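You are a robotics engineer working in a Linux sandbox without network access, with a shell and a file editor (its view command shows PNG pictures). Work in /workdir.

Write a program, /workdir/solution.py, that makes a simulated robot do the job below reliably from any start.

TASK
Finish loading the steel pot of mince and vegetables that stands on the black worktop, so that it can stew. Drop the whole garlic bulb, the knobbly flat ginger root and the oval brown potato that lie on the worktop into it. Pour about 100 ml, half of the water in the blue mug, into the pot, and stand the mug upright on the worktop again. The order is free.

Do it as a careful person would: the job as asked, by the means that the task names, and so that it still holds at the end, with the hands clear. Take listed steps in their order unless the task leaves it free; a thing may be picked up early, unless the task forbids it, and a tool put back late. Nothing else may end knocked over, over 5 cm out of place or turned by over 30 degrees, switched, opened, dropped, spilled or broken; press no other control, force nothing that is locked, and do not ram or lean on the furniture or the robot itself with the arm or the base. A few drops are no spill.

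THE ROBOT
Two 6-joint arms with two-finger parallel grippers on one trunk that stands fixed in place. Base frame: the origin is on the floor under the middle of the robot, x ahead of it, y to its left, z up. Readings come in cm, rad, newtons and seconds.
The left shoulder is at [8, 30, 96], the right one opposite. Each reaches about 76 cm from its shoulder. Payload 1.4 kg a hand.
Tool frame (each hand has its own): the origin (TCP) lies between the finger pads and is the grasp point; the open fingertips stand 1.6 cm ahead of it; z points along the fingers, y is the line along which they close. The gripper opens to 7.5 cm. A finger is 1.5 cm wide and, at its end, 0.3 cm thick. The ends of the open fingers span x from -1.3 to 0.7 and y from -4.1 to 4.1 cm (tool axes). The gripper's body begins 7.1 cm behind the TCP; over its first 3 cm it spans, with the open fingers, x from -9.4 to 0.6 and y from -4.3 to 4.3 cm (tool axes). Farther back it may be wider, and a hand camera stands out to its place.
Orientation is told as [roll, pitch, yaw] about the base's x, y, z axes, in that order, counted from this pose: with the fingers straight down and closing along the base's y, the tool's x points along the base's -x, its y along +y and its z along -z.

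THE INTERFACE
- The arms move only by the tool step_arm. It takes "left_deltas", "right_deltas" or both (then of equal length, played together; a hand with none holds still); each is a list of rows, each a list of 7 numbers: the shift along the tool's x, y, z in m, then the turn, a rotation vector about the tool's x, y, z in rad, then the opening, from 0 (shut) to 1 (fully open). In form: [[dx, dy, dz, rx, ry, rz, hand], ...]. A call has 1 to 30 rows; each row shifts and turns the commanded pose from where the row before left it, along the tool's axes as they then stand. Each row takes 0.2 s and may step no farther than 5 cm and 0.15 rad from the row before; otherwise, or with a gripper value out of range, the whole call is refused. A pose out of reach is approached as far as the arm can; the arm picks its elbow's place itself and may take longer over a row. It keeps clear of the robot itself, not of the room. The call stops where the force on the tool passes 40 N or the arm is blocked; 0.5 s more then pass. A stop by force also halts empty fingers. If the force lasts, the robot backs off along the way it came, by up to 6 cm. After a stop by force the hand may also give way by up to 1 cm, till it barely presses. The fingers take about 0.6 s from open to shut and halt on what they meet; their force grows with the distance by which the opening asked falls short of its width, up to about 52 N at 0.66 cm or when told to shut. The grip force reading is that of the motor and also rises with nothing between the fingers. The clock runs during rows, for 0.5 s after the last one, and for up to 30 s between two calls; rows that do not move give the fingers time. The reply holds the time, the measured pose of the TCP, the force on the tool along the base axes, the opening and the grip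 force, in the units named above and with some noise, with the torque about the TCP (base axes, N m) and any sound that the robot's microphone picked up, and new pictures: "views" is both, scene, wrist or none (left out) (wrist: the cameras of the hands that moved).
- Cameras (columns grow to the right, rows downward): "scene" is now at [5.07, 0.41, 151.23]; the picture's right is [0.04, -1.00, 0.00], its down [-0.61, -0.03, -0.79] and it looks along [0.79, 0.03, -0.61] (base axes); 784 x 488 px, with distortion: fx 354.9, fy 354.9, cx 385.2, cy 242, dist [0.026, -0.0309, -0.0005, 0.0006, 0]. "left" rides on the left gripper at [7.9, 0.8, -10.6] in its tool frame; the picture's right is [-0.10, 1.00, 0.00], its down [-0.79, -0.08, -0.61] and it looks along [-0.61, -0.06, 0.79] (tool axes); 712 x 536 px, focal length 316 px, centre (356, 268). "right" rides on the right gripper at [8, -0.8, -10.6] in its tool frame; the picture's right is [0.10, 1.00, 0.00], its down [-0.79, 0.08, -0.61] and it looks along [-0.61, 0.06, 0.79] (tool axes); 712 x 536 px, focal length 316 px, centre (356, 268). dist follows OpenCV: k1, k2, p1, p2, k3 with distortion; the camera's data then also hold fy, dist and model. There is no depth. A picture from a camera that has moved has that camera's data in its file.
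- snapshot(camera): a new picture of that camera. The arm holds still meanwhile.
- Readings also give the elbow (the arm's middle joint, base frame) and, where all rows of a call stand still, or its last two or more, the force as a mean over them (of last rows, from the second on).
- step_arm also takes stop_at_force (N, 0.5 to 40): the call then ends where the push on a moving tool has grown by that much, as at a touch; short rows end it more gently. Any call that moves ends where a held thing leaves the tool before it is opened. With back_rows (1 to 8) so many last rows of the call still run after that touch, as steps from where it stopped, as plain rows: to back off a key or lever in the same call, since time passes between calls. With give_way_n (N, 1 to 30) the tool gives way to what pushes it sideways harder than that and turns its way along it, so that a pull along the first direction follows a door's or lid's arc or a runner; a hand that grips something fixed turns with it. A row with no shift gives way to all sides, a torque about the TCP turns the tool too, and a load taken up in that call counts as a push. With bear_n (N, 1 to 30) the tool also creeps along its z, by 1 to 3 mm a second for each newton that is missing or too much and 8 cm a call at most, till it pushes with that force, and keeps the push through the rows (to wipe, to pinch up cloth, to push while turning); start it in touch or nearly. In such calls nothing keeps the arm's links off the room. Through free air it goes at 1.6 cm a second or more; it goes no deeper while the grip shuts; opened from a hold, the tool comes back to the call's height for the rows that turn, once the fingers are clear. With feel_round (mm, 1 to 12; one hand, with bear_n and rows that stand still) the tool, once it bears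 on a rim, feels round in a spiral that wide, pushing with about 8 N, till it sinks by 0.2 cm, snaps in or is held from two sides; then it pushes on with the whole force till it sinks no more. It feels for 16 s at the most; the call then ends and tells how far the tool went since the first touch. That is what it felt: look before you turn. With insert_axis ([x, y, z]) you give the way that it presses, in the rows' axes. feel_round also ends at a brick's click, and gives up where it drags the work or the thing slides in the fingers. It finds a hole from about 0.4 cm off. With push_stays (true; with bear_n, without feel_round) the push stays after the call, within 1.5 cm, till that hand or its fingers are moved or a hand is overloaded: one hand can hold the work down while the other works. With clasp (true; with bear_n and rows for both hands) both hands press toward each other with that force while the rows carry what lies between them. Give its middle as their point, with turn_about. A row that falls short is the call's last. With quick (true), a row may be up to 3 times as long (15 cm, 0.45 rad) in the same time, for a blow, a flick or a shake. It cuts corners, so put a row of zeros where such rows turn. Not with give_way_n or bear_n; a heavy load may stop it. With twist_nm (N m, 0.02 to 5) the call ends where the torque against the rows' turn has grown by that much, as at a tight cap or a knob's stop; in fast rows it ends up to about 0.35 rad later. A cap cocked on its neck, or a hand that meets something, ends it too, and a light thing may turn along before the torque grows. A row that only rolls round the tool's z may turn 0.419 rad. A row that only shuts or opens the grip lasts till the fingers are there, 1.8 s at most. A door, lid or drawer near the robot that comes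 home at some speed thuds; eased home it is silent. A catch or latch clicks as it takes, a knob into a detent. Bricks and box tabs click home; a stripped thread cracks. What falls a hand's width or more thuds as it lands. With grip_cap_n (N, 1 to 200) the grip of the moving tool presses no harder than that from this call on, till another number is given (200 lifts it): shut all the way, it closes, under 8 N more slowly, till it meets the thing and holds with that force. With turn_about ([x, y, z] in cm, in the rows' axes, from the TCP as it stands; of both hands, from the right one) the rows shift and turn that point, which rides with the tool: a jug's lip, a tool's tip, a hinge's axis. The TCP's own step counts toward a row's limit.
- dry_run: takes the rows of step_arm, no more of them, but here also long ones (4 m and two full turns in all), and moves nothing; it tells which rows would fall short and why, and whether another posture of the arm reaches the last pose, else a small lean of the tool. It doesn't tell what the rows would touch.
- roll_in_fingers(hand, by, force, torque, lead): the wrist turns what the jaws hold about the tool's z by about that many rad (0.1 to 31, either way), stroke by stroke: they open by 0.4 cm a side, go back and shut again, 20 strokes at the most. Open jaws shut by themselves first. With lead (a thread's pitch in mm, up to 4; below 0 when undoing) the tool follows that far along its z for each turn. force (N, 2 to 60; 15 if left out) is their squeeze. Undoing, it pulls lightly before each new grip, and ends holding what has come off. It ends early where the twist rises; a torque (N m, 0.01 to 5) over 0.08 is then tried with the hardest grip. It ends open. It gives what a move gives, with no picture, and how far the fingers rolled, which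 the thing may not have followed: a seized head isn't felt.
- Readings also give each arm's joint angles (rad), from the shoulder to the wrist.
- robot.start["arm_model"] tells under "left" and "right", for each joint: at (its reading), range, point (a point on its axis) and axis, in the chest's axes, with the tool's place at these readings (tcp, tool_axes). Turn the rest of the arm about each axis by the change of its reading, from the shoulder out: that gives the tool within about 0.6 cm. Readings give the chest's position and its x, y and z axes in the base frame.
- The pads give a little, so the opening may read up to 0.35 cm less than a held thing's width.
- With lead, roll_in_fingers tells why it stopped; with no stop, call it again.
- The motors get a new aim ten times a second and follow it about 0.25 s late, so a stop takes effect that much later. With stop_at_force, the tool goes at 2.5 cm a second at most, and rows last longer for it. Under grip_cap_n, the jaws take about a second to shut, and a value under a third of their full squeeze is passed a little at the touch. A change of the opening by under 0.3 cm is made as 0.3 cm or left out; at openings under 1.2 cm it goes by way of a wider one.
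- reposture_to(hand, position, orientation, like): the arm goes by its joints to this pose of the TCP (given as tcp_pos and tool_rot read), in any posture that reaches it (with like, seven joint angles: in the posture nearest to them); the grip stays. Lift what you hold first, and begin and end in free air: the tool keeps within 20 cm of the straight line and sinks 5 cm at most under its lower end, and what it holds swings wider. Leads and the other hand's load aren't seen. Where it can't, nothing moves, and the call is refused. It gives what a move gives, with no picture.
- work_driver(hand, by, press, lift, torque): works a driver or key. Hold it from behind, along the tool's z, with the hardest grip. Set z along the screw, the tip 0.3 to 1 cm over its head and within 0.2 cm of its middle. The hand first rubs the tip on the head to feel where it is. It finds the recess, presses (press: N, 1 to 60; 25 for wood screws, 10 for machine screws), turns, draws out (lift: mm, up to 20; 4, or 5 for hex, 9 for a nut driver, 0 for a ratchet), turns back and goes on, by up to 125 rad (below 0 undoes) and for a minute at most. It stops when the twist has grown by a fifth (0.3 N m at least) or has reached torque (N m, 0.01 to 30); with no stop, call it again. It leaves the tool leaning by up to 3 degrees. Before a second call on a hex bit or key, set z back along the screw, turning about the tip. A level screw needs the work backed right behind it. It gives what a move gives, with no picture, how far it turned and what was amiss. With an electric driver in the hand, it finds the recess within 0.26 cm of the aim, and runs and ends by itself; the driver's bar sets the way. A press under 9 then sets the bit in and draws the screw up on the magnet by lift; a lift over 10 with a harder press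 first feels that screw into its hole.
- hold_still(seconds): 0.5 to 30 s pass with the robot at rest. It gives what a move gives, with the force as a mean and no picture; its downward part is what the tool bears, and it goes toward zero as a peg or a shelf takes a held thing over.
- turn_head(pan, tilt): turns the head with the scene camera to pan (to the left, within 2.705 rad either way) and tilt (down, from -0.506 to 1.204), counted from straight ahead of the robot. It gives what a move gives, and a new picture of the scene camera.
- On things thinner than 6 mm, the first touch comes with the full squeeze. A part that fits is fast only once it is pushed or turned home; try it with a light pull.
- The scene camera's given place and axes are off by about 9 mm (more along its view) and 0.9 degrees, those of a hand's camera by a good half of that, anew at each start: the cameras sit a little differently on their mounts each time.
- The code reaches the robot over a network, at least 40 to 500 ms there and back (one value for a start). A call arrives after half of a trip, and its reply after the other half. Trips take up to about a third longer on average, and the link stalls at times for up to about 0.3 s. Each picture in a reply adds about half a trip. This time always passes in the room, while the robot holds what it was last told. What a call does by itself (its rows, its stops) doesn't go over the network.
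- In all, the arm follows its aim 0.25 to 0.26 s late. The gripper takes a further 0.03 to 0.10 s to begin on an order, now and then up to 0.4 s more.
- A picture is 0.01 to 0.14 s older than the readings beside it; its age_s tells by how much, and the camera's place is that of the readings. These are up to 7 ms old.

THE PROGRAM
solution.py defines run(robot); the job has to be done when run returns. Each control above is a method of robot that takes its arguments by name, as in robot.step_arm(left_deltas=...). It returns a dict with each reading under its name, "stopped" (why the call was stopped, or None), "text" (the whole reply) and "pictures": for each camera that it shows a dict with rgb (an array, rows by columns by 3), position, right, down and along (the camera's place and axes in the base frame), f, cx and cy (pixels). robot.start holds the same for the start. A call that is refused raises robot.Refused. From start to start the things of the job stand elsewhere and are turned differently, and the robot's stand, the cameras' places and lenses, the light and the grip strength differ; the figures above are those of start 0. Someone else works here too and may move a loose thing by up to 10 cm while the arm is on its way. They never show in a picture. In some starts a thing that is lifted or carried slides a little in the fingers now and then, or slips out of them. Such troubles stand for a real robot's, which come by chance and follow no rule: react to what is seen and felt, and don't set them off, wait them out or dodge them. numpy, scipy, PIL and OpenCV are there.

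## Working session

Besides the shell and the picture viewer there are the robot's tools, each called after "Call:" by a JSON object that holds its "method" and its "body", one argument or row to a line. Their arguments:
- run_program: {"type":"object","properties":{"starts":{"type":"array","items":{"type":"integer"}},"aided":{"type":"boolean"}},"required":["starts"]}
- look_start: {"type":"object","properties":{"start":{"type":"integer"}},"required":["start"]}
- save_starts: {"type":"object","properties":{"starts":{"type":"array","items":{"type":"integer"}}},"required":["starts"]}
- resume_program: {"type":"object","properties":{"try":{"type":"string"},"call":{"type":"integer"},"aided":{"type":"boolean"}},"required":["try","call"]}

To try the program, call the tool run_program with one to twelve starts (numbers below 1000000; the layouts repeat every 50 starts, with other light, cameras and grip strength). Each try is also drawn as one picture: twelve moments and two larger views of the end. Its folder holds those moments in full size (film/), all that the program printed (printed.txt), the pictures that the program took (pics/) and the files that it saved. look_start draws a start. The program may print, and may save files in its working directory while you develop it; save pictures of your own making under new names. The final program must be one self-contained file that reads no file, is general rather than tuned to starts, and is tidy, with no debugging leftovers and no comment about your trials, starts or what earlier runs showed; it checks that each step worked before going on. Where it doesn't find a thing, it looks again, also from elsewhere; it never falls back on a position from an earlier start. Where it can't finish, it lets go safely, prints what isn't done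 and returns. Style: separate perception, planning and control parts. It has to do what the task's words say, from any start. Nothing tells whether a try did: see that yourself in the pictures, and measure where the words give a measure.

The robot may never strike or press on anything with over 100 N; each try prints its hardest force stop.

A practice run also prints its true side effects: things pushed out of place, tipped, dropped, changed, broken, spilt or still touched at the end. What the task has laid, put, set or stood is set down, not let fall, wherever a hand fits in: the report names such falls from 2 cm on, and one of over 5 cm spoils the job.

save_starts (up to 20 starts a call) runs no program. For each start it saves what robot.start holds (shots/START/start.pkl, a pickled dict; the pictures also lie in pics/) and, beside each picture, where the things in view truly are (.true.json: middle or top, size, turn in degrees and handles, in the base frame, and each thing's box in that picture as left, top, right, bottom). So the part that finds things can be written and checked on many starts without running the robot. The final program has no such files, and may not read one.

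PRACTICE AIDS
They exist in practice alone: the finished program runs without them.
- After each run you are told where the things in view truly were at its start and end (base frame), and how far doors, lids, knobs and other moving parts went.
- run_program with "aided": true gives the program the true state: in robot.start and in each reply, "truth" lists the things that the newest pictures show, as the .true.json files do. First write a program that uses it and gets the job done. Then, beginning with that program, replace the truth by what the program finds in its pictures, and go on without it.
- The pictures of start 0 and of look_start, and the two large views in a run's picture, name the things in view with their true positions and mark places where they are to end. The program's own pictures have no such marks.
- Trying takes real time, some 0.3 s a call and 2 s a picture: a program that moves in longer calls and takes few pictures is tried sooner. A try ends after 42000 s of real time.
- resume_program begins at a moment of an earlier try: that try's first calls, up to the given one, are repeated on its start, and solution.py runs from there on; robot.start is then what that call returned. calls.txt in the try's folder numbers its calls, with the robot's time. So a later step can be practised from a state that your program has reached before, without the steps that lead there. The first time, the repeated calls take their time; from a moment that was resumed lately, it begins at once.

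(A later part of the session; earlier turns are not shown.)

```bash
cd /workdir; cat src/40_perception.py
```

```text
# ======================================================================================
# Perception
# ======================================================================================

MAP_STEP = 0.25


class View:
    """A picture without distortion, the camera's pose (right, down, along) and colour maps of it."""

    def __init__(self, picture):
        self.focal = np.array([picture["f"], picture.get("fy", picture["f"])], float)
        self.centre = np.array([picture["cx"], picture["cy"]], float)
        rgb = np.ascontiguousarray(picture["rgb"])
        if picture.get("dist") is not None:
            lens = np.vstack([np.c_[np.diag(self.focal), self.centre], UP])
            rgb = cv2.undistort(rgb, lens, np.array(picture["dist"], float))
        self.rgb = cv2.GaussianBlur(rgb.astype(np.float32), (0, 0), 0.6)
        axes = np.array([picture["right"], picture["down"], picture["along"]], float).T
        self.camera = Pose(np.array(picture["position"], float), Rotation.from_matrix(axes).as_matrix())
        self.hidden = np.zeros(rgb.shape[:2], bool)

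    @property
    def eye(self):
        return self.camera.position

    def project(self, points):
        local = (points - self.eye) @ self.camera.axes
        return local[..., :2] / np.maximum(local[..., 2:], 0.1) * self.focal + self.centre

    def rays(self, pixels):
        flat = (pixels - self.centre) / self.focal
        return unit(np.concatenate([flat, np.ones_like(flat[..., :1])], -1) @ self.camera.axes.T)

    def covered(self, points):
        """The pixels inside the convex outline of these points."""
        mask = np.zeros(self.hidden.shape, np.uint8)
        corners = np.clip(self.project(points), -4000, 4000).astype(np.int32)
        return cv2.fillConvexPoly(mask, cv2.convexHull(corners), 1) > 0

    def lookup(self, image, points):
        """The image's values where the points show, and 0 where they are out of sight."""
        padded = np.pad(np.where(self.hidden, 0, image).astype(np.float32), 1)
        pixels = np.clip(self.project(points) + 1.5, 0, np.array(padded.shape[::-1]) - 1).astype(int)
        return padded[pixels[..., 1], pixels[..., 0]]

    def sample(self, image, pixels):
        """The image's values between pixels, and NaN where they are out of sight."""
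        return ndimage.map_coordinates(np.where(self.hidden, np.nan, image), [pixels[..., 1], pixels[..., 0]],
                                       order=1, mode="constant", cval=np.nan)

    def sees(self, points):
        return self.lookup(~self.hidden, points) > 0

    @cached_property
    def tints(self):
        """Redness and yellowness: log ratios of the channels, counted from the room's greys."""
        logs = np.log(self.rgb + 6)
        tints = logs[..., :2] - logs[..., 1:]
        grey = (self.rgb[..., 1] > 50) & (np.abs(tints).max(-1) < 0.25) & ~self.hidden
        return np.moveaxis(tints - (np.median(tints[grey], 0) if grey.any() else 0), -1, 0)

    @cached_property
    def brightness(self):
        return np.log(self.rgb[..., 0] + 25)

    @cached_property
    def blueness(self):
        return 2 * (self.rgb[..., 2] - self.rgb[..., 0]) / (self.rgb[..., 2] + self.rgb[..., 0] + 25)

    def likeness(self, colour):
        """For each pixel, from -1 to 1, how well it has the colour."""
        red, yellow = self.tints
        dark, bright = np.percentile(self.brightness[~self.hidden], [12, 85])
        light = ramp(self.brightness, dark, bright)
        if colour == "tan":
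            match = ramp(light, 0.1, 0.3) * ramp(yellow, 0.17, 0.3) * ramp(yellow, 0.95, 0.75) * ramp(red, 0.02, 0.1)
        elif colour == "white":
            match = ramp(light, 0.3, 0.55) * ramp(np.abs(yellow), 0.25, 0.15) * ramp(np.abs(red), 0.2, 0.12)
        elif colour == "yellow":
            match = ramp(light, 0.3, 0.5) * ramp(yellow, 0.75, 1.0) * ramp(np.abs(red - 0.1), 0.25, 0.15)
        elif colour == "blue":
            match = ramp(-red - yellow, 0.3, 0.7)
        else:
            match = ramp(cv2.GaussianBlur(np.abs(red - cv2.GaussianBlur(red, (0, 0), 2.5)), (0, 0), 2), 0.03, 0.08)
        return 2 * match - 1


def hide_hand(view, tool, opening):
    """Mark the pixels of a hand camera's view that the hand itself takes up."""
    half = opening / 2
    finger = np.array([(0.75, -0.05, 1.65), (0.75, 0.4, 1.65), (-1.3, -0.05, 1.65), (0.7, 2.7, -5.9),
                       (0.7, 0.0, -6.5), (-9.0, 0.0, -6.0), (0.7, 1.6, -7.2)])
    rail = max(4.6, 6.0 - half)
    parts = [(finger + half * LEFT) * [1, side, 1] for side in (-1, 1)]
    parts.append(np.array([(x, y, z) for x in (0.7, -9.4) for y in (-rail, rail) for z in (-6.0, -12.0)]))
    hand = np.any([view.covered(tool.carry(part)) for part in parts], 0)
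    view.hidden = view.hidden | ndimage.binary_dilation(hand, iterations=3)


def camera_mount(view, tool):
    """The hand camera's pose on the open hand, from where the fingertips show against a light wall."""
    mount = tool.inverse() @ view.camera
    rays = []
    for side in (-1, 1):
        expected = view.project(tool.carry(FINGER_APEX[None] * [1, side, 1]))[0]
        left, top = expected.astype(int) - 36
        patch = view.rgb[top:top + 80, left:left + 72].mean(-1)
        wall, finger = np.median(patch[:8]), np.percentile(patch[-10:], 10)
        labels, count = ndimage.label(patch < (wall + finger) / 2)
        if wall < 1.5 * finger or count == 0:
            return None
        rows, columns = np.nonzero(labels == 1 + np.bincount(labels[-1], minlength=count + 1)[1:].argmax())
        apex = np.array([left + columns[rows <= rows.min() + 2].mean(), top + rows.min() - 0.5])
        rays.append(tool.axes.T @ view.rays(apex))
    reach = np.linalg.lstsq(np.c_[-rays[0], rays[1]], 2 * FINGER_APEX[1] * LEFT, rcond=None)[0]
    position = FINGER_APEX * [1, 0, 1] - (rays[0] * reach[0] + rays[1] * reach[1]) / 2
    return Pose(position, mount.axes) if length(position - mount.position) < 2.5 else None


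def straight_edges(view):
    """For each straight edge, the normal of the plane through it and the camera, and its length."""
    grey = view.rgb.mean(-1)
    contrast = np.log(cv2.GaussianBlur(grey, (0, 0), 0.4) + 25) - np.log(cv2.GaussianBlur(grey, (0, 0), 12) + 25)
    found = cv2.createLineSegmentDetector().detect(np.clip(128 + 260 * contrast, 0, 255).astype(np.uint8))[0]
    ends = np.zeros((0, 2, 2)) if found is None else found.reshape(-1, 2, 2).astype(float)
    shunned = ndimage.binary_dilation(view.hidden | (view.blueness > 0.6), iterations=4)
    shunned[:3] = shunned[-3:] = shunned[:, :3] = shunned[:, -3:] = True
    probes = np.array([[0.8, 0.2], [0.5, 0.5], [0.2, 0.8]]) @ ends
    pixels = np.clip(probes, 0, np.array(grey.shape[::-1]) - 1).astype(int)
    lengths = length(ends[:, 0] - ends[:, 1])
    keep = (lengths > 18) & ~shunned[pixels[..., 1], pixels[..., 0]].any(1)
    return unit(np.cross(view.rays(ends[keep, 0]), view.rays(ends[keep, 1]))), lengths[keep]


def room_correction(view, doubt):
    """The turn that lines the picture's edges (tiles, cupboards) up with the base axes.

    doubt is the spread of the error expected. Returns the rotation vector and its covariance.
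    """
    normals, lengths = straight_edges(view)
    trials = np.stack(combinations(*[np.linspace(-2.6, 2.6, 17) * doubt] * 3), -1)
    misses = np.abs(np.einsum("kij,nj->kni", rotation(trials), normals)).min(-1, initial=1)
    support = (np.minimum(lengths, 120) * np.exp(-(misses / (0.008 + 0.12 * doubt)) ** 2)).sum(-1)
    correction = trials[np.argmax(support - 25 * dot(trials, trials) / doubt ** 2)]
    noise = np.hypot(0.002, 0.25 / lengths)
    for tolerance in (0.015, 0.01, 0.008, 0.006, 0.006, 0.006):
        corrected = normals @ rotation(correction).T
        along = np.eye(3)[np.abs(corrected).argmin(-1)]
        miss, slope = dot(corrected, along), np.cross(corrected, along)
        weight = 1 / (noise * (1 + miss ** 2 / (tolerance ** 2 + noise ** 2))) ** 2
        information = (slope.T * weight) @ slope
        step = np.linalg.solve(information + np.eye(3) / doubt ** 2,
                               slope.T @ (weight * miss) + correction / doubt ** 2)
        correction = rotation_vector(rotation(-step) @ rotation(correction))
    return correction, 4 * np.linalg.inv(information + np.eye(3))


def sight_gaps(view, thing, points):
    """By how much the line of sight to each point misses the thing's balls."""
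    centres = thing.balls[:, :3] - view.eye
    squares = dot(centres, centres) - (unit(points - view.eye) @ centres.T) ** 2
    return (np.sqrt(np.maximum(squares, 0)) - thing.balls[:, 3]).min(-1)


def ball_outline(view, thing):
    """Points round each ball as the camera sees it, their outward directions, and which are on the outline."""
    centres, radii = thing.balls[:, :3] - view.eye, thing.balls[:, 3]
    sight = unit(centres)[:, None]
    side = unit(np.cross(sight, view.camera.axes[:, 1]))
    angles = round_angles(28)[:, None]
    sine = np.minimum(radii / length(centres), 0.9)[:, None, None]
    outward = (np.cos(angles) * side + np.sin(angles) * np.cross(sight, side)) * np.sqrt(1 - sine ** 2) - sight * sine
    points = view.eye + (centres[:, None] + radii[:, None, None] * outward).reshape(-1, 3)
    return points, outward.reshape(-1, 3), sight_gaps(view, thing, points) > -0.02


def rim_outline(view, thing, radius, height):
    """A circle round a vessel's axis, in the same form as ball_outline."""
    radial = bearing(round_angles(72)) @ thing.pose.axes.T
    points = thing.position + height * thing.pose.z + radius * radial
    outward = unit(np.cross(np.cross(thing.pose.z, radial), points - view.eye))
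    return points, outward * np.sign(dot(outward, radial))[:, None], np.ones(72, bool)


def wall_outline(view, mug):
    """The two straight sides of the mug, in the same form as ball_outline."""
    axis = mug.pose.z
    toward = view.eye - mug.position - axis * dot(view.eye - mug.position, axis)
    cosine = min(MUG.radius / length(toward), 0.95)
    sides = np.repeat([-1.0, 1.0], 14)[:, None] * np.cross(axis, unit(toward))
    outward = cosine * unit(toward) + math.sqrt(1 - cosine ** 2) * sides
    depths = np.tile(np.linspace(0.8, 7.0, 14), 2)[:, None]
    return mug.top - depths * axis + (MUG.radius - 0.021 * depths) * outward, outward, np.ones(28, bool)


def outlines(view, thing):
    """A thing's outlines, each with the image that is higher inside of it than outside."""
    if thing.shape is POT:
        return [(view.brightness, rim_outline(view, thing, POT.radius - 0.1, POT.height - 0.25))]
    if thing.shape is MUG:
        return [(view.brightness, rim_outline(view, thing, MUG_WHITE_RADIUS, MUG.height)),
                (view.blueness, wall_outline(view, thing))]
    return [(view.brightness, ball_outline(view, thing))]


def tan_outlines(view, food):
    """A tan food's outline by its tint, which shows even in the hand's shade and bleeds a little outward."""
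    points, outward, shown = ball_outline(view, food)
    return [(view.brightness + 4 * view.tints[1], (points + 0.05 * outward, outward, shown))]


def blue_outlines(view, mug):
    """The borders of the mug's blue outer wall, which stay clear in any light: sides, foot and near rim."""
    toward = bearing(round_angles(72)) @ mug.pose.axes.T @ unit(view.eye - mug.top)
    borders = [wall_outline(view, mug)]
    for circle, away in (((MUG_WHITE_RADIUS, MUG.height), mug.pose.z), (MUG_FOOT, -mug.pose.z)):
        points, across, _ = rim_outline(view, mug, *circle)
        borders.append((points, across * np.sign(across @ away)[:, None], toward > 0.4))
    return [(view.blueness, (points, outward, shown & (sight_gaps(view, mug, points) > 0.5)))
            for points, outward, shown in borders]


def find_edges(view, image, pixels, normals, reach):
    """Along each normal, where within reach the image falls most steeply, and by how much."""
    steps = np.arange(-reach - 1, reach + 1.01, 0.5)
    profiles = view.sample(image, pixels[:, None] + normals[:, None] * steps[:, None])
    falls, steps = np.nan_to_num(profiles[:, :-2] - profiles[:, 2:]), steps[1:-1]
    best = (falls * (1 - 0.3 * (steps / reach) ** 2))[:, 1:-1].argmax(-1) + 1
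    before, peak, after = (falls[np.arange(len(best)), best + k] for k in (-1, 0, 1))
    fraction = np.clip((before - after) / np.minimum(before - 2 * peak + after, -1e-6), -1, 1)
    return pixels + normals * (steps[best] + 0.25 * fraction)[:, None], peak


def standing_freedoms(shift, may_turn):
    """A standing thing may shift, and it may turn only about the upright."""
    return np.diag([shift, shift, shift, 0, 0, 0.3])[[0, 1, 2, 5] if may_turn else [0, 1, 2]]


def fit_outline(view, thing, freedoms, reaches, outlines=outlines):
    """Move a thing till its outline lies on the picture's edges.

    Each row of freedoms is a likely step: a shift and a turn about the thing's foot. reaches are the
    shrinking distances within which edges are sought. Returns the thing and the share of outline that fits.
    """
    def moved(values):
        change = values @ freedoms
        return Thing(thing.shape, Pose(thing.position + change[:3], rotation(change[3:]) @ thing.pose.axes))

    pixel = max(dot(thing.top - view.eye, view.camera.z), 5.0) / view.focal[0]
    values, share = np.zeros(len(freedoms)), 0.0
    for reach in reaches:
        reach = max(reach / pixel, 1.5)
        targets = []
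        for image, (points, outward, shown) in outlines(view, moved(values)):
            shown = shown & view.sees(points)
            pixels = view.project(points[shown])
            normals = unit(view.project(points[shown] + 0.1 * outward[shown]) - pixels)
            edges, strength = find_edges(view, image, pixels, normals, reach)
            targets.append((shown, edges, normals, ramp(strength, 0.02, 0.15)))
        weights = np.concatenate([target[3] for target in targets])
        if weights.sum() < 12:
            return thing, 0.0

        def misses(trial):
            return np.concatenate([dot(view.project(outline[0][shown]) - edges, normals)
                                   for (_, outline), (shown, edges, normals, _) in
                                   zip(outlines(view, moved(trial)), targets)])

        scale = max(reach / 4, 0.5)
        values = least_squares(lambda trial: np.r_[misses(trial) * weights / scale, trial], values,
                               loss="soft_l1" if reach > 8 else "cauchy", max_nfev=12).x
        share = np.mean(np.exp(-(misses(values) / max(1.0, 0.15 / pixel)) ** 2) * (weights > 0.3))
    return moved(values), share


def probes(view, thing, margin):
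    """Points that should show the thing's colour and points that should not, margin from its outline."""
    if thing.shape is POT:
        ring = [rim_outline(view, thing, radius, POT.height)[0] for radius in (13.4, 14.2 + margin, 12.6 - margin)]
        return ring[0], np.vstack(ring[1:])
    if thing.shape is MUG:
        toward = azimuth(thing.pose.axes.T @ (view.eye - thing.position))
        near = bearing(toward + np.linspace(-0.9, 0.9, 9))
        sides, outward, _ = (part[::2] for part in wall_outline(view, thing))
        blue = thing.pose.carry(np.vstack([3.9 * near + (9.4 - 1.3 * margin) * UP, 3.6 * near + 1.5 * margin * UP]))
        other = thing.pose.carry(np.vstack([(3.6 - margin) * bearing(round_angles(18)) + MUG.height * UP,
                                            3.7 * near - 1.5 * margin * UP]))
        low = dot(thing.top - sides, thing.pose.z) > 2.5
        return np.vstack([blue, (sides - margin * outward)[low]]), np.vstack([other, sides + margin * outward])
    points, outward, shown = ball_outline(view, thing)
    stride = max(1, shown.sum() // 36)
    points, outward = points[shown][::stride], outward[shown][::stride]
    return np.vstack([points - margin * outward, thing.balls[:, :3]]), points + margin * outward


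def best_placing(view, image, things, spans, step, margin):
    """Try each thing at shifts within spans; the one that best matches the image, and how well (up to 1)."""
    shifts = np.stack(combinations(*[np.arange(-int(span / step), int(span / step) + 1) * step for span in spans]), -1)
    best = (things[0], -1.0)
    for thing in things:
        inner, outer = probes(view, thing, margin)
        values = view.lookup(image, np.vstack([inner, outer]) + shifts[:, None])
        scores = (values[:, :len(inner)].mean(-1) - values[:, len(inner):].mean(-1)) / 2
        index = np.argmax(scores - 0.002 * length(shifts))
        if scores[index] > best[1]:
            best = (Thing(thing.shape, thing.pose.shifted(shifts[index])), float(scores[index]))
    return best


def colour_spots(view, image, height, size, count, allowed=lambda places: True):
    """Places on the worktop over which the image has its strongest patches of about this size."""
    x, y = np.meshgrid(np.arange(25.0, 100.0, 0.5), np.arange(-80.0, 65.0, 0.5), indexing="ij")
    places = np.stack([x, y, np.full_like(x, WORKTOP_Z)], -1)
    seen = np.maximum(view.lookup(image, places + height * UP), 0) * allowed(places)
    patches = ndimage.gaussian_filter(seen, 0.6 * size) - 0.8 * ndimage.gaussian_filter(seen, 1.6 * size)
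    peaks = (patches == ndimage.maximum_filter(patches, int(2 * size))) & (patches > 0.08)
    return places[peaks][np.argsort(-patches[peaks])[:count]]


def vessel_pixels(view, vessel, grow=0.0):
    return view.covered(np.vstack([rim_outline(view, vessel, vessel.shape.radius + grow, height)[0]
                                   for height in (0.0, vessel.shape.height)]))


def with_handles(view, vessel, beside, before, trust=0.0):
    """The vessel turned so that its handles lie where the images show them, beside its body or before it.

    Where they show in neither, trust favours the line along which they were thought to lie.
    """
    body = vessel_pixels(view, vessel, 0.2)
    yaws = round_angles(120)
    points = Pose(vessel.position, about(UP, yaws)).carry(vessel.shape.balls[:, :3])
    in_front = dot(points - vessel.position, level_part(view.eye - vessel.position)) > 0
    scores = view.lookup(np.where(body, 0, beside), points) + in_front * view.lookup(np.where(body, before, 0), points)
    agreement = bearing(yaws) @ vessel.pose.axes[:, 0]
    scores = ndimage.gaussian_filter1d(scores.sum(-1), 1.0, mode="wrap") + trust * (agreement ** 2 + 0.2 * agreement)
    return standing(vessel.shape, vessel.position, yaws[np.argmax(scores)])


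def with_mug_handle(view, mug):
    """The mug turned to where its handle shows: blue beside its wall, and a lighter blue before it."""
    blue = view.likeness("blue")
    wall = view.brightness[vessel_pixels(view, mug) & (blue > 0)]
    lighter = ramp(view.brightness - (np.median(wall) if len(wall) else 0.0), 0.15, 0.55)
    return with_handles(view, mug, blue, np.minimum(blue, 2 * lighter - 1), trust=1.0)


def ridges(view):
    """From -1 to 1, how much brighter each pixel is than its surroundings."""
    fine = cv2.GaussianBlur(view.brightness, (0, 0), 0.8) - cv2.GaussianBlur(view.brightness, (0, 0), 4.0)
    return np.clip(fine / 0.15, -1, 1)


def fit_on_worktop(view, thing):
    """Fit a thing seen from afar, then slide it along the line of sight till it stands on the worktop."""
    thing, share = fit_outline(view, thing, standing_freedoms(1.5, not thing.shape.is_round), (0.7, 0.4, 0.3))
    sight = thing.top - view.eye
    return Thing(thing.shape, thing.pose.shifted(sight * (WORKTOP_Z - thing.position[2]) / sight[2])), share


def find_pot(view, last_seen=None):
    """The pot, found by its bright rim round its speckled filling or near where it was last seen, or None."""
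    bright = ridges(view)
    spots = list(colour_spots(view, view.likeness("speckled"), POT.filled_to, 16.0, 3))
    for spot in spots if last_seen is None else [last_seen.position, *spots]:
        trials = [standing(POT, spot + nearer * unit(view.eye - spot)) for nearer in (-4, -2, 0, 2, 4)]
        pot, score = best_placing(view, bright, trials, (8, 6, 0), 0.35, 0.4)
        if score > 0.3:
            pot, share = fit_on_worktop(view, pot)
            if share > 0.5:
                wire = 2 * ramp(ndimage.maximum_filter(bright, 3), 0.2, 0.8) - 1
                return with_handles(view, pot, wire, np.minimum(wire, 0.5))
    return None


def find_moved_pot(view, pot):
    """The pot, if its rim, which an arm may partly hide, shows somewhere else than it did; else None."""
    found, score = best_placing(view, ridges(view), [pot], (11, 11, 0), 0.35, 0.4)
    return found if score > 0.2 and length(found.position - pot.position) > 1.5 else None


def find_worktop_edge(view, pot):
    """The x from which on the dark worktop may lie: where it sets off from the light cupboards under it."""
    x, y = np.meshgrid(np.arange(-40.0, -5.0, 0.25), np.arange(-40.0, 10.0), indexing="ij")
    places = pot.position + np.stack([x, y, 0 * x], -1)
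    light = np.median(view.lookup(view.brightness, places), 1)
    return places[np.argmin(ndimage.gaussian_filter1d(light, 3.0, order=1)), 0, 0]


def patches_in_pot(view, pot, colour, band=math.inf, known=()):
    """A map, in steps of MAP_STEP round the pot's middle, of smooth light patches on its filling.

    Only a band of this width along the wall nearest to the robot is mapped, and known things are left out.
    """
    steps = np.arange(-POT.radius, POT.radius, MAP_STEP)
    offsets = np.stack(np.meshgrid(steps, steps, [POT.filled_to + 2.0], indexing="ij"), -1)[:, :, 0]
    places = pot.position + offsets
    sight = (view.eye - places) / (view.eye - places)[..., 2:]
    at_filling, at_rim = (offsets + sight * (height - offsets[..., 2:]) for height in (POT.filled_to, POT.height))
    inside = np.maximum(length(at_filling[..., :2]), length(at_rim[..., :2])) < POT.radius - 1.3
    mapped = np.all([offsets @ unit(level_part(pot.position)) < band - POT.radius,
                     *(sight_gaps(view, thing, places) > 2.0 for thing in known)], 0)
    light = view.lookup(view.brightness, places)
    smooth = view.lookup(np.minimum(view.likeness(colour), -view.likeness("speckled")), places) > 0
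    return inside & mapped & smooth & (light > np.percentile(light[inside], 40) + 0.2)


def find_new_in_pot(before, after, food, pot):
    """The food, if a patch of its colour has appeared in the pot from one map to the other, or None."""
    new = ndimage.binary_opening(after & ~ndimage.binary_dilation(before), np.ones((4, 4)))
    if new.sum() * MAP_STEP ** 2 < 3.0:
        return None
    x, y = np.median(np.argwhere(new), 0) * MAP_STEP - POT.radius
    return standing(food, pot.position + [x, y, POT.filled_to - 1.0])


def find_mug(view):
    blue = view.likeness("blue")
    placings = [best_placing(view, blue, [standing(MUG, spot)], (5, 4, 0), 0.3, 0.5)
                for spot in colour_spots(view, blue, 4.0, 7.0, 4)]
    for mug, score in sorted(placings, key=lambda placing: -placing[1]):
        if score > 0.5:
            mug, share = fit_on_worktop(view, mug)
            if share > 0.4:
                return with_mug_handle(view, standing(MUG, mug.position, azimuth(mug.position - view.eye)))
    return None


def find_bottle(view):
    """The oil bottle, found by its yellow label; it only matters as something to keep clear of."""
    spots = colour_spots(view, view.likeness("yellow"), 9.5, 7.0, 1)
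    return standing(BOTTLE, spots[0] + 3.5 * unit(level_part(spots[0] - view.eye))) if len(spots) else None


def find_food(view, food, pot, others):
    """The food as it lies on the worktop, near the pot and clear of the other things, or None."""
    image = view.likeness(food.colour)
    for vessel in (thing for thing in [pot, *others] if thing.shape.radius):
        image = np.where(view.covered(rim_outline(view, vessel, vessel.shape.radius, vessel.shape.height)[0]), 0, image)

    def allowed(places):
        distance = length(places - pot.position)
        free = [length(places - thing.position) > 3.0 + thing.shape.radius for thing in others]
        return np.all([distance > POT.radius - 0.5, distance < 52.0, *free], 0)

    ways = [(food, [0.0], 0.0)] if food.is_round else [
        (shape, yaws, odds) for shape, odds in ((food, 0.0), (overturned(food), -0.08))
        for yaws in round_angles(24).reshape(2, 12)]
    trials = [([standing(shape, spot, yaw) for yaw in yaws], odds)
              for spot in colour_spots(view, image, food.height / 2, 5.5, 6, allowed) for shape, yaws, odds in ways]
    placings = [(*best_placing(view, image, things, (2.4, 2.4, 0), 0.4, 0.4), odds) for things, odds in trials]
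    best, best_match = None, 1.3
    for thing, score, odds in sorted(placings, key=lambda placing: -placing[1])[:4]:
        thing, share = fit_on_worktop(view, thing)
        if score + share + odds > best_match:
            best, best_match = thing, score + share + odds
    return best


def find_again(view, thing, span, may_turn):
    """A thing in a hand camera's view, within span of where it is expected, or None."""
    image = cv2.GaussianBlur(view.likeness(thing.shape.colour).astype(np.float32), (0, 0), 1.5)
    borders = tan_outlines if thing.shape.colour == "tan" else outlines
    may_turn = may_turn and not thing.shape.is_round
    best, best_match = None, 0.85
    for turns in [[0.0], [-0.25, 0.25], [math.pi]] if may_turn else [[0.0]]:
        trials = [Thing(thing.shape, Pose(thing.position, about(UP, turn) @ thing.pose.axes)) for turn in turns]
        found, _ = best_placing(view, image, trials, (span,) * 3, 0.45, 0.55)
        found, score = best_placing(view, image, [found], (0.6,) * 3, 0.15, 0.35)
        found, share = fit_outline(view, found, standing_freedoms(1.0, may_turn), (0.6, 0.35, 0.2, 0.15), borders)
        if score + share > best_match:
            best, best_match = found, score + share + 0.05
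    return best


def find_held_mug(view, mug, just_taken):
    """The mug in the fingers, or None; all in the tool frame.

    Once the fingers have centred it, it can only slide off their wedge and swing about the pinch.
    """
    pinch = FINGERTIP - 1.5 * OFF_THE_FINGERS

    def freedoms(thing):
        shifts = np.eye(3) if just_taken else OFF_THE_FINGERS[None]
        turns = np.array([0.1 * LEFT, 0.03 * np.cross(LEFT, thing.pose.z)])
        return np.block([[shifts, 0 * shifts], [np.cross(turns, thing.position - pinch), turns]])

    image = cv2.GaussianBlur(view.likeness("blue").astype(np.float32), (0, 0), 1.5)
    slipped = [Thing(MUG, Pose(pinch + slide * OFF_THE_FINGERS, about(LEFT, swing)) @ mug.pose.shifted(-pinch))
               for slide, swing in zip(*combinations(np.arange(-0.6, 2.0, 0.3), np.linspace(-0.5, 0.5, 15)))]
    best, best_share = None, 0.35
    for trial in (mug, best_placing(view, image, slipped, (0, 0, 0), 1.0, 0.35)[0]):
        found, share = fit_outline(view, trial, freedoms(trial), (0.7, 0.4, 0.25, 0.2), blue_outlines)
        if share > best_share:
            best, best_share = found, share + 0.05
    return best


def find_water(view, mug, least, most):
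    """The water in the standing mug, from where its green tint begins on the far wall, or None."""
    angles = azimuth(mug.position - view.eye) + np.linspace(-1.2, 1.2, 80)
    depths = np.arange(depth_of_water(most), depth_of_water(least), 0.04)
    wall = mug.top + MUG_INNER_RADIUS * bearing(angles) - depths[:, None, None] * UP
    at_rim = wall + (view.eye - wall) * depths[:, None, None] / (view.eye - wall)[..., 2:]
    open_to_view = (length(at_rim - mug.top) < MUG_INNER_RADIUS - 0.2) | (depths[:, None] < 2.0)
    redness = np.where(open_to_view, view.sample(view.tints[0], view.project(wall)), np.nan)
    redness = redness[:-2] + redness[1:-1] + redness[2:]
    falls = np.ma.masked_invalid(redness[:-6] - redness[6:]) / 3
    strength = np.ma.median(falls, 1).filled(0) * (falls.count(1) >= 12)
    best = int(np.argmax(strength))
    return water_at_depth(depths[best + 4]) if strength[best] > 0.018 else None
```

```bash
cd /workdir; cat src/50_planning.py; diff src_v5/40_perception.py src/40_perception.py
```

```text
# ======================================================================================
# Planning
# ======================================================================================

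ROUTE_GAP = 3.0
TIP_CLEARANCE = 0.1
PINCH_RADIUS = 3.35
PINCH_WIDTH = 0.7
PINCH_OPENING = 3.6
TILT_RESERVE = math.radians(7)
SWING_RESERVE = math.radians(4)
INFEASIBLE = 100.0
NO_WORKTOP = math.inf
RANDOM = np.random.default_rng(0)


def beyond(sideways, upward):
    """Signed distance to a box's corner, from the signed distances to its side and to its top."""
    return np.hypot(np.maximum(sideways, 0), np.maximum(upward, 0)) + np.minimum(np.maximum(sideways, upward), 0)


def distance_to(thing, points):
    """Distance from each point to a standing thing; only a lower bound for points that are far off."""
    shape = thing.shape
    offsets = points - thing.position
    radial, height = np.hypot(offsets[..., 0], offsets[..., 1]), offsets[..., 2]
    distance = np.full(radial.shape, 100.0)
    if shape.radius:
        wall = beyond(np.abs(radial - shape.radius + shape.wall / 2) - shape.wall / 2, height - shape.height)
        distance = np.minimum(wall, beyond(radial - shape.radius, height - shape.filled_to))
    if len(shape.balls):
        extent = (length(shape.balls[:, :2]) + shape.balls[:, 3]).max()
        near = (radial < extent + 7) & (height < shape.height + 7)
        to_balls = (length(points[near][:, None] - thing.balls[:, :3]) - thing.balls[:, 3]).min(-1)
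        distance[near] = np.minimum(distance[near], to_balls)
    return distance


def clearance(linkage, joints, riders, things, edge=-math.inf):
    """The least gap between the arm, with what rides on its tool, and the things and the worktop behind edge."""
    centres, radii = linkage.body(joints, riders)
    gaps = [distance_to(thing, centres) for thing in things]
    gaps.append(beyond(edge - centres[..., 0], centres[..., 2] - WORKTOP_Z))
    return (np.min(gaps, 0) - radii).min(-1)


def riders_with(opening, held=None):
    """Balls for the hand and for what it holds (a thing in the tool frame)."""
    if held is None:
        return hand_balls(opening)
    balls = carried_balls(held)
    return np.vstack([hand_balls(opening), np.c_[held.pose.carry(balls[:, :3]), balls[:, 3]]])


def with_pot_filled(things, height):
    return [Thing(replace(POT, filled_to=height), thing.pose) if thing.shape is POT else thing for thing in things]


def shortfall(values, wanted):
    return np.maximum(wanted - values, 0)


def minimise(cost, ranges):
    """Random search that narrows round its best finds. cost takes one array for each range."""
    low, high = np.array(ranges, float).T
    samples = RANDOM.uniform(low, high, (8000, len(low)))
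    for spread in (0.12, 0.08, 0.05, 0.03, 0.015, 0.0):
        costs = cost(*samples.T)
        order = np.argsort(costs)[:16]
        best = samples[order]
        near = best[RANDOM.integers(0, 16, 500)] + spread * (high - low) * RANDOM.normal(size=(500, len(low)))
        samples = np.vstack([best, np.clip(near, low, high)])
    return best[0], costs[order[0]]


def strain_cost(linkage, joints, load):
    """The cost of holding a load in these postures: for a stretched elbow and for joints that lag."""
    spare = linkage.most_lag - linkage.lag(joints, load)
    return (INFEASIBLE * (spare < 0) + 3 * (shortfall(spare, 0.04) / 0.04) ** 2
            + 16 * shortfall(joints[..., 2], 0.95) ** 2)


def posture_cost(linkage, joints, riders, things, least_gap, wanted_gap):
    """The cost of series of postures: INFEASIBLE or more where one is out of reach or has too little room."""
    margins = linkage.margin(joints).min(-1)
    gaps = np.zeros(len(joints))
    reached = margins > 0.02
    gaps[reached] = clearance(linkage, joints[reached], riders, things).min(-1)
    return (INFEASIBLE * ((gaps < least_gap) + 2 * ~reached + 20 * shortfall(margins, 0.02))
            + 8 * shortfall(margins, 0.15) + 2 * (shortfall(gaps, wanted_gap) / (wanted_gap - least_gap)) ** 2)


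def straight_path(linkage, start, goal, count=16):
    """Postures along the straight way between two tool poses."""
    steps = np.linspace(0, 1, count)[:, None]
    turn = rotation_vector(goal.axes @ start.axes.T)
    return linkage.joints(Pose(start.position + steps * (goal.position - start.position),
                               rotation(steps * turn) @ start.axes))


def arches(linkage, start, goal):
    """Bends of a path (see plan_route) that lift it off its ends, more or less steeply; the first is none."""
    ends = np.array([start, goal])
    lifted = linkage.pose(ends).shifted(np.arange(4.0, 30.0, 4.0)[:, None, None] * UP)
    lifts = linkage.clipped(linkage.joints(lifted, within_reach=True)) - ends
    upright = (ends - ends[::-1]) / 3
    return np.concatenate([np.zeros((1, 2, 6)), lifts, lifts + upright / 2, lifts + upright])


def plan_route(linkage, start, goal, riders, things, penalty=None):
    """A smooth path between two postures that keeps clear of the things; None if there is none.

    penalty(tool poses) tells how far each pose breaks a further rule; above 1 it is forbidden.
    """
    def curves(bends, count):
        t = np.linspace(0, 1, count)[:, None]
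        return (start + t * (goal - start) + 3 * t * (1 - t) ** 2 * bends[..., :1, :]
                + 3 * t ** 2 * (1 - t) * bends[..., 1:, :])

    def faults(paths):
        poses = linkage.pose(paths)
        extra = np.zeros(paths.shape[:-1]) if penalty is None else penalty(poses)
        return clearance(linkage, paths, riders, things), linkage.margin(paths), extra, poses

    end_gap, end_margin = (values.min() for values in faults(np.array([start, goal]))[:2])
    least_gap, least_margin = min(0.6, end_gap - 0.3), min(0.0, end_margin)
    bends, spread = arches(linkage, start, goal), np.array([0.25, 0.3, 0.35, 0.35, 0.15, 0.15])
    for attempt in range(24):
        gaps, margins, extra, poses = faults(curves(bends, 26 if attempt < 8 else 60))
        costs = (3 * shortfall(gaps, ROUTE_GAP) ** 2 + 60 * (1 + attempt) * shortfall(gaps, least_gap + 0.3)
                 + 15 * shortfall(margins, 0.1) + 2000 * shortfall(margins, least_margin) + 40 * extra).mean(-1)
        costs += 0.08 * length(np.diff(poses.position, axis=1)).sum(-1) + (bends ** 2).sum((1, 2))
        best = bends[np.argmin(costs)]
        path = curves(best, 60)
        gaps, margins, extra, _ = faults(path)
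        safe = gaps.min() > least_gap and margins.min() > least_margin - 0.02 and extra.max() < 1
        if safe and (attempt >= 6 or (gaps.min() > ROUTE_GAP and extra.max() == 0)):
            return path
        bends = best + spread * RANDOM.normal(size=(48, 2, 6)) * RANDOM.uniform(0.05, 1.0, (48, 1, 1))
        bends[0] = best
    return None


@dataclass(frozen=True, eq=False)
class Grip:
    """A way to take a thing: the tool's pose, the direction in which it backs off, and the width pinched."""
    pose: Pose
    retreat: np.ndarray
    width: float
    cost: float

    @property
    def opening(self):
        return opening_for(self.width)

    def backed_off(self, distance):
        return self.pose.shifted(distance * self.retreat)


def opening_for(width):
    return float(np.clip(width + 2.4, PINCH_OPENING, FULL_OPENING))


def usable_grips(linkage, thing, others, edge, poses, retreats, width, costs, backs):
    """Those of the given grips that can be reached and approached, with what that costs added."""
    stops = [poses.shifted(back * retreats) for back in backs] + [poses.shifted(1.2 * UP)]
    joints = np.stack([linkage.joints(stop) for stop in stops], 1)
    margins = linkage.margin(joints).min(-1)
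    kept = np.flatnonzero(margins > 0.02)
    hand = hand_balls(opening_for(width))
    gaps = clearance(linkage, joints[kept], hand, others, NO_WORKTOP).min(-1)
    own_gaps = clearance(linkage, joints[kept, :-1], hand, [thing], NO_WORKTOP).min(-1)
    floor_gaps = clearance(linkage, joints[kept, 0], hand[hand[:, 2] < -3], [], edge)
    costs = (costs[kept] + 1.5 * shortfall(gaps, 1.6) ** 2 + 1.5 * shortfall(np.minimum(own_gaps, floor_gaps), 1.0) ** 2
             + 6 * shortfall(margins[kept], 0.2) + 0.1 * joints[kept, 0, 5] ** 2 + 0.2 * joints[kept, 0, 4] ** 2)
    return [Grip(poses[index], retreats[index], width, cost)
            for index, cost, gap in zip(kept, costs, np.min([gaps, own_gaps, floor_gaps], 0)) if gap > 0.05]


def nearest_grip(grips, pose):
    """A good one of the grips that differs little from the pose, or None."""
    changes = [length(rotation_vector(grip.pose.axes @ pose.axes.T)) + length(grip.pose.position - pose.position) / 8
               for grip in grips]
    near = [(grip.cost + 15 * change, grip) for grip, change in zip(grips, changes) if change < 0.7]
    return min(near, key=lambda choice: choice[0])[1] if near else None


def food_grips(linkage, food, hold, others, edge):
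    """Grips at one of a food's holds, as deep between the fingers as the worktop allows."""
    along = azimuth(food.pose.axes[:, 0]) + hold.along
    headings = round_angles(36) if food.shape.is_round else along + np.array([0, math.pi])
    step = 5.0 if food.shape.is_round else 2.5
    pitches, leans = (np.radians(np.arange(-25, most + 1, step)) for most in (60, 25))
    heading, pitch, lean = combinations(headings, pitches, leans)
    axes = about(UP, heading) @ about(FORWARD, lean) @ tool_axes(0.0, pitch)
    target = food.pose.carry(np.array([hold.point]))[0]
    corners = np.array([(x, side * (opening_for(hold.width) / 2 + 0.3), 0) for x in (-1, 1) for side in (-1, 1)])
    inward = np.array([-0.3, 0, -1.0])
    to_low_corner = -np.clip(axes[:, 2, :1], -0.4, 0.4) * FORWARD
    lowest = (axes[:, 2] @ corners.T).min(-1) - dot(axes[:, 2], to_low_corner)
    room, rise = target[2] + lowest - WORKTOP_Z - TIP_CLEARANCE, axes[:, 2] @ inward
    depth = np.minimum(room / rise, 1.6)
    bite = depth - hold.spread / 2 * np.abs(np.sin(lean)) / rise
    poses = Pose(target - turned(axes, FINGERTIP + to_low_corner + depth[:, None] * inward), axes)[bite > 0.2]
    costs = hold.cost + 6 * lean ** 2 + 1.5 * (pitch - 0.3) ** 2 + 0.5 * shortfall(bite, 1.5) + 4 * shortfall(bite, 1.0)
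    return usable_grips(linkage, food, others, edge, poses, -poses.z, hold.width, costs[bite > 0.2], (0, 2, 4.5, 7))


def mug_grips(linkage, mug, others, edge):
    """Pinches of the mug's wall from above, one finger inside and one outside.

    The fingers are wedges, so the part of them below the rim is centred on the place that is pinched.
    """
    where, sense, pitch, depth = combinations(round_angles(48), [-1, 1], np.radians(np.arange(10, 61, 5)), [3.0, 2.4])
    heading = where + sense * math.pi / 2
    axes = tool_axes(heading, pitch)
    ahead = 0.25 + depth / 2 * (np.tan(pitch) - np.tan(FINGER_WEDGE - pitch))
    tips = mug.top + PINCH_RADIUS * bearing(where) + ahead[:, None] * bearing(heading) - depth[:, None] * UP
    retreats = UP - np.tan(shortfall(0.2, pitch))[:, None] * bearing(heading)
    costs = 2 * (pitch - FINGER_WEDGE / 2) ** 2 + 10 * shortfall(0.7, pitch) + (3.0 - depth)
    poses = Pose(tips - axes @ FINGERTIP, axes)
    return usable_grips(linkage, mug, others, edge, poses, retreats, PINCH_WIDTH, costs, (0, 1.5, 3.7, 6.0))


def plan_grips(linkage, thing, others, edge):
    """The ways to take a thing, the best first."""
    if thing.shape is MUG:
        grips = mug_grips(linkage, thing, others, edge)
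    else:
        grips = [grip for hold in thing.shape.holds for grip in food_grips(linkage, thing, hold, others, edge)]
    return sorted(grips, key=lambda grip: grip.cost)


def plan_release(linkage, held, opening, pot, things):
    """The posture that lets a held food go as low in the pot as the hand fits (or None), and its cost."""
    shape, riders = held.shape, riders_with(opening, held)
    middle = held.pose.carry(shape.height / 2 * UP[None])[0]
    extent = (length(shape.balls[:, :2]) + shape.balls[:, 3]).max()
    lowest = POT.filled_to + shape.height / 2 + 0.5
    things = with_pot_filled(things, POT.filled_to - 1.5)

    def tool(radial, where, height, heading, pitch, roll):
        spots = pot.position + radial[..., None] * bearing(where) + height[..., None] * UP
        axes = tool_axes(azimuth(spots - linkage.base) + heading, pitch, roll)
        return Pose(spots - axes @ middle, axes)

    def cost(radial, where, height, *angles):
        tools = tool(radial, where, height, *angles)
        jaw_slope = np.abs(tools.axes[:, 2, 1])
        return (height - lowest + 0.1 * radial + 2 * jaw_slope + 40 * shortfall(0.3, jaw_slope)
                + posture_cost(linkage, linkage.joints(tools)[:, None], riders, things, 0.9, 2.0))

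    best, least = minimise(cost, [(0, POT.radius - POT.wall - extent - 1.0), (-4, 4), (lowest, lowest + 10),
                                  (-0.6, 0.6), (0, 1.5), (-0.8, 0.8)])
    return (linkage.joints(tool(*best)) if least < INFEASIBLE else None), least


def plan_view(linkage, mount, target, things, misfit):
    """A posture with the target in the hand camera's view, or None; misfit rates the eye's offset from it."""
    def eyes_and_joints(heading, pitch, roll, across, down, distance):
        axes = tool_axes(azimuth(target - linkage.base) + heading, pitch, roll)
        sight = unit(np.stack([across, down, np.ones_like(down)], -1))
        eyes = -distance[..., None] * turned(axes @ mount.axes, sight)
        return eyes, linkage.joints(Pose(target + eyes - axes @ mount.position, axes))

    def cost(*values):
        eyes, joints = eyes_and_joints(*values)
        return (misfit(eyes) + 0.15 * length(eyes) + 0.8 * np.abs(joints[:, 4:]).sum(-1)
                + posture_cost(linkage, joints[:, None], hand_balls(FULL_OPENING), things, 2.5, 4.0))

    best, least = minimise(cost, [(-0.8, 0.8), (0, 1.4), (-2, 2), (-0.4, 0.4), (-0.5, -0.25), (15, 26)])
    return eyes_and_joints(*best)[1] if least < INFEASIBLE else None


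def plan_water_view(linkage, mount, mug, things, depth_seen):
    """A view about this far down the mug's inner wall, with the handle to one side."""
    def misfit(eyes):
        seen = 2 * MUG_INNER_RADIUS * eyes[:, 2] / np.maximum(length(level_part(eyes)) - MUG_INNER_RADIUS, 1)
        return np.abs(seen - depth_seen) + 5 * shortfall(0.5, np.abs(unit(level_part(eyes)) @ mug.pose.axes[:, 0]))

    return plan_view(linkage, mount, mug.top, things, misfit)


def plan_pot_view(linkage, mount, pot, things):
    """A view of the part of the pot's filling that its near wall hides from the head."""
    inward = unit(level_part(pot.position))
    target = pot.position - (POT.radius - 4.0) * inward + POT.filled_to * UP
    return plan_view(linkage, mount, target, things, lambda eyes: 15 * shortfall(unit(eyes) @ inward, -0.15))


@dataclass(frozen=True, eq=False)
class Pour:
    """Where the lip stays, the direction in which the mug tips, and the lip's angle from the handle."""
    lip: np.ndarray
    direction: float
    lip_angle: float

    def mug_pose(self, tilt):
        axes = about(bearing(self.direction + math.pi / 2), tilt) @ about(UP, self.direction - self.lip_angle)
        return Pose(self.lip - turned(axes, MUG_WHITE_RADIUS * bearing(self.lip_angle) + MUG.height * UP), axes)

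    def tool(self, held, tilt):
        return self.mug_pose(tilt) @ held.pose.inverse()


def pour_cost(linkage, pour, held, waters, things):
    """What it takes of the arm to tip the mug, which keeps the first of two amounts, down to the second."""
    first_tilt, last_tilt = tilt_keeping(waters[0]) - TILT_RESERVE, tilt_keeping(waters[1]) + SWING_RESERVE
    joints = np.stack([linkage.joints(pour.tool(held, np.full(len(pour.lip), tilt)))
                       for tilt in np.linspace(first_tilt, last_tilt, 3)], 1)
    strains = [strain_cost(linkage, joints[:, k], mug_load(held, water))
               for k, water in enumerate(np.linspace(*waters, 3))]
    return (np.max(strains, 0) + 0.3 * (joints[:, 1, 4:] ** 2).sum(-1)
            + posture_cost(linkage, joints, riders_with(1.0, held), things, 1.2, 3.0))


def plan_pour(linkage, held, waters, pot, things):
    """A way to tip the held mug over the pot (or None), and its cost."""
    pinch, things = azimuth(held.pose.inverse().position), with_pot_filled(things, POT.filled_to + 3.0)

    def pours(radial, where, height, direction, from_pinch):
        lips = pot.top + radial[..., None] * bearing(where) + height[..., None] * UP
        return Pour(lips, direction, pinch + from_pinch)

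    def cost(radial, where, height, direction, from_pinch):
        pour = pours(radial, where, height, direction, from_pinch)
        landing = length(level_part(pour.lip + 2.0 * bearing(direction) - pot.position))
        heel = length(level_part(pour.lip - 8.0 * bearing(direction) - pot.position))
        return (0.25 * height + (landing / 6) ** 2 + 20 * shortfall(8.5, landing) + 0.2 * shortfall(10.0, heel)
                + 0.7 * (1 + np.cos(from_pinch)) + 3 * shortfall(0.2, np.cos(pour.lip_angle))
                + pour_cost(linkage, pour, held, waters, things))

    best, least = minimise(cost, [(0, 9), (-4, 4), (3, 14), (0, TURN), (1.2, TURN - 1.2)])
    return (pours(*best) if least < INFEASIBLE else None), least


def spill_penalty(mug, pot, most_tilt):
    """Keeps the held mug from tilting more than most_tilt, and less till it is over the pot."""
    def penalty(tools):
        poses = tools @ mug.pose
        tilts = angle_between(poses.z, UP)
        outside = ramp(length(level_part(poses.position + MUG.height * poses.z - pot.position)), 7.0, 12.0)
        return shortfall(most_tilt, tilts) / 0.03 + 0.3 * outside * ramp(tilts, most_tilt - 0.35, most_tilt)

    return penalty


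def swing_penalty(food, pot):
    """Keeps a held food, which may come to hang from the pinch, high enough over the pot's rim."""
    hanging = (length(food.balls[:, :3]) + food.balls[:, 3]).max()

    def penalty(tools):
        offsets = tools.position - pot.top
        to_rim = np.hypot(length(level_part(offsets)) - POT.radius, offsets[..., 2])
        return 0.3 * ramp(offsets[..., 2], -2.0, 0.0) * ramp(to_rim, hanging + 2.0, hanging - 1.0)

    return penalty


def plan_carry(linkage, start, goal, riders, held, things, penalty):
    """A route for a held thing that also keeps it back from the worktop's edge."""
    foremost = (linkage.pose(np.array([start, goal])) @ held.pose).position[:, 0].min() - 0.5

    def with_edge(tools):
        return penalty(tools) + 0.1 * ramp((tools @ held.pose).position[..., 0], foremost, foremost - 4.0)

    return plan_route(linkage, start, goal, riders, things, with_edge)


def plan_stand(linkage, held, load, home, front, things):
    """The tool's pose that stands a held thing at its home or, if need be, close by, and its cost.

    The worktop is known to reach as far forward as front.
    """
    def tools(x, y, turn):
        shifts = x[..., None] * FORWARD + y[..., None] * LEFT
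        return Pose(home.position + shifts, about(UP, turn) @ home.pose.axes) @ held.pose.inverse()

    def cost(x, y, turn):
        joints = np.stack([linkage.joints(tools(x, y, turn).shifted(z * UP)) for z in (0.0, 2.0)], 1)
        gaps = clearance(linkage, joints[:, 0], riders_with(PINCH_OPENING, held), things, NO_WORKTOP)
        return (0.5 * np.hypot(x, y) + turn ** 2 + 4 * shortfall(gaps, 2.0)
                + 0.5 * strain_cost(linkage, joints[:, 1], load) + 30 * shortfall(linkage.margin(joints).min(-1), 0.08))

    room = max(home.position[0] - front - MUG.radius, 0.0)
    best, least = minimise(cost, [(-min(room, 6.0), 0.5), (-6.0, 6.0), (-0.8, 0.8)])
    return tools(*best), least


def handover_place(linkage, mug, pot, front):
    """The mug as it would stand beside the pot near the worktop's edge, where both hands reach it."""
    ahead = front + MUG.radius - pot.position[0]
    beside = math.sqrt(max((POT.radius + MUG.radius + 3.0) ** 2 - ahead ** 2, 0.0))
    place = pot.position + ahead * FORWARD + math.copysign(beside, mug.position[1] - pot.position[1]) * LEFT
    turn = azimuth(place - linkage.base) - azimuth(mug.position - linkage.base)
    return standing(MUG, place, azimuth(mug.pose.axes[:, 0]) + turn)


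206a207,212
> def tan_outlines(view, food):
>     """A tan food's outline by its tint, which shows even in the hand's shade and bleeds a little outward."""
>     points, outward, shown = ball_outline(view, food)
>     return [(view.brightness + 4 * view.tints[1], (points + 0.05 * outward, outward, shown))]
> 
> 
229,231c235,237
< def standing_freedoms(shape, shift):
<     """A standing thing may shift and, unless it is round, turn about the upright."""
<     return np.diag([shift, shift, shift, 0, 0, 0.3])[[0, 1, 2] if shape.is_round else [0, 1, 2, 5]]
---
> def standing_freedoms(shift, may_turn):
>     """A standing thing may shift, and it may turn only about the upright."""
>     return np.diag([shift, shift, shift, 0, 0, 0.3])[[0, 1, 2, 5] if may_turn else [0, 1, 2]]
305c311
< def colour_spots(view, image, height, size, count, allowed=None):
---
> def colour_spots(view, image, height, size, count, allowed=lambda places: True):
309c315
<     seen = np.maximum(view.lookup(image, places + height * UP), 0)
---
>     seen = np.maximum(view.lookup(image, places + height * UP), 0) * allowed(places)
312,313d317
<     if allowed is not None:
<         peaks &= allowed(places)
353c357
<     thing, share = fit_outline(view, thing, standing_freedoms(thing.shape, 1.5), (0.7, 0.4, 0.3))
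---
>     thing, share = fit_outline(view, thing, standing_freedoms(1.5, not thing.shape.is_round), (0.7, 0.4, 0.3))
379,380c383,395
< def patches_in_pot(view, pot, colour):
<     """A map, in steps of MAP_STEP round the pot's middle, of smooth light patches on its filling."""
---
> def find_worktop_edge(view, pot):
>     """The x from which on the dark worktop may lie: where it sets off from the light cupboards under it."""
>     x, y = np.meshgrid(np.arange(-40.0, -5.0, 0.25), np.arange(-40.0, 10.0), indexing="ij")
>     places = pot.position + np.stack([x, y, 0 * x], -1)
>     light = np.median(view.lookup(view.brightness, places), 1)
>     return places[np.argmin(ndimage.gaussian_filter1d(light, 3.0, order=1)), 0, 0]
> 
> 
> def patches_in_pot(view, pot, colour, band=math.inf, known=()):
>     """A map, in steps of MAP_STEP round the pot's middle, of smooth light patches on its filling.
> 
>     Only a band of this width along the wall nearest to the robot is mapped, and known things are left out.
>     """
384,385c399,403
<     at_rim = places + (view.eye - places) * (pot.top - places)[..., 2:] / (view.eye - places)[..., 2:]
<     inside = (length(offsets[..., :2]) < POT.radius - 1.5) & (length(at_rim - pot.top) < POT.radius - 1.3)
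---
>     sight = (view.eye - places) / (view.eye - places)[..., 2:]
>     at_filling, at_rim = (offsets + sight * (height - offsets[..., 2:]) for height in (POT.filled_to, POT.height))
>     inside = np.maximum(length(at_filling[..., :2]), length(at_rim[..., :2])) < POT.radius - 1.3
>     mapped = np.all([offsets @ unit(level_part(pot.position)) < band - POT.radius,
>                      *(sight_gaps(view, thing, places) > 2.0 for thing in known)], 0)
388c406
<     return inside & smooth & (light > np.percentile(light[inside], 40) + 0.2)
---
>     return inside & mapped & smooth & (light > np.percentile(light[inside], 40) + 0.2)
405c423
<         if score > 0.55:
---
>         if score > 0.5:
427c445
<         return np.all([distance > POT.radius, distance < 52.0, *free], 0)
---
>         return np.all([distance > POT.radius - 0.5, distance < 52.0, *free], 0)
434c452
<     placings = [(*best_placing(view, image, things, (1.6, 1.6, 0), 0.4, 0.4), odds) for things, odds in trials]
---
>     placings = [(*best_placing(view, image, things, (2.4, 2.4, 0), 0.4, 0.4), odds) for things, odds in trials]
443c461
< def find_again(view, thing, span):
---
> def find_again(view, thing, span, may_turn):
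445a464,465
>     borders = tan_outlines if thing.shape.colour == "tan" else outlines
>     may_turn = may_turn and not thing.shape.is_round
447c467
<     for turns in [[0.0]] if thing.shape.is_round else [[-0.25, 0.0, 0.25], [math.pi]]:
---
>     for turns in [[0.0], [-0.25, 0.25], [math.pi]] if may_turn else [[0.0]]:
451c471
<         found, share = fit_outline(view, found, standing_freedoms(thing.shape, 1.0), (0.6, 0.35, 0.2, 0.15))
---
>         found, share = fit_outline(view, found, standing_freedoms(1.0, may_turn), (0.6, 0.35, 0.2, 0.15), borders)
```

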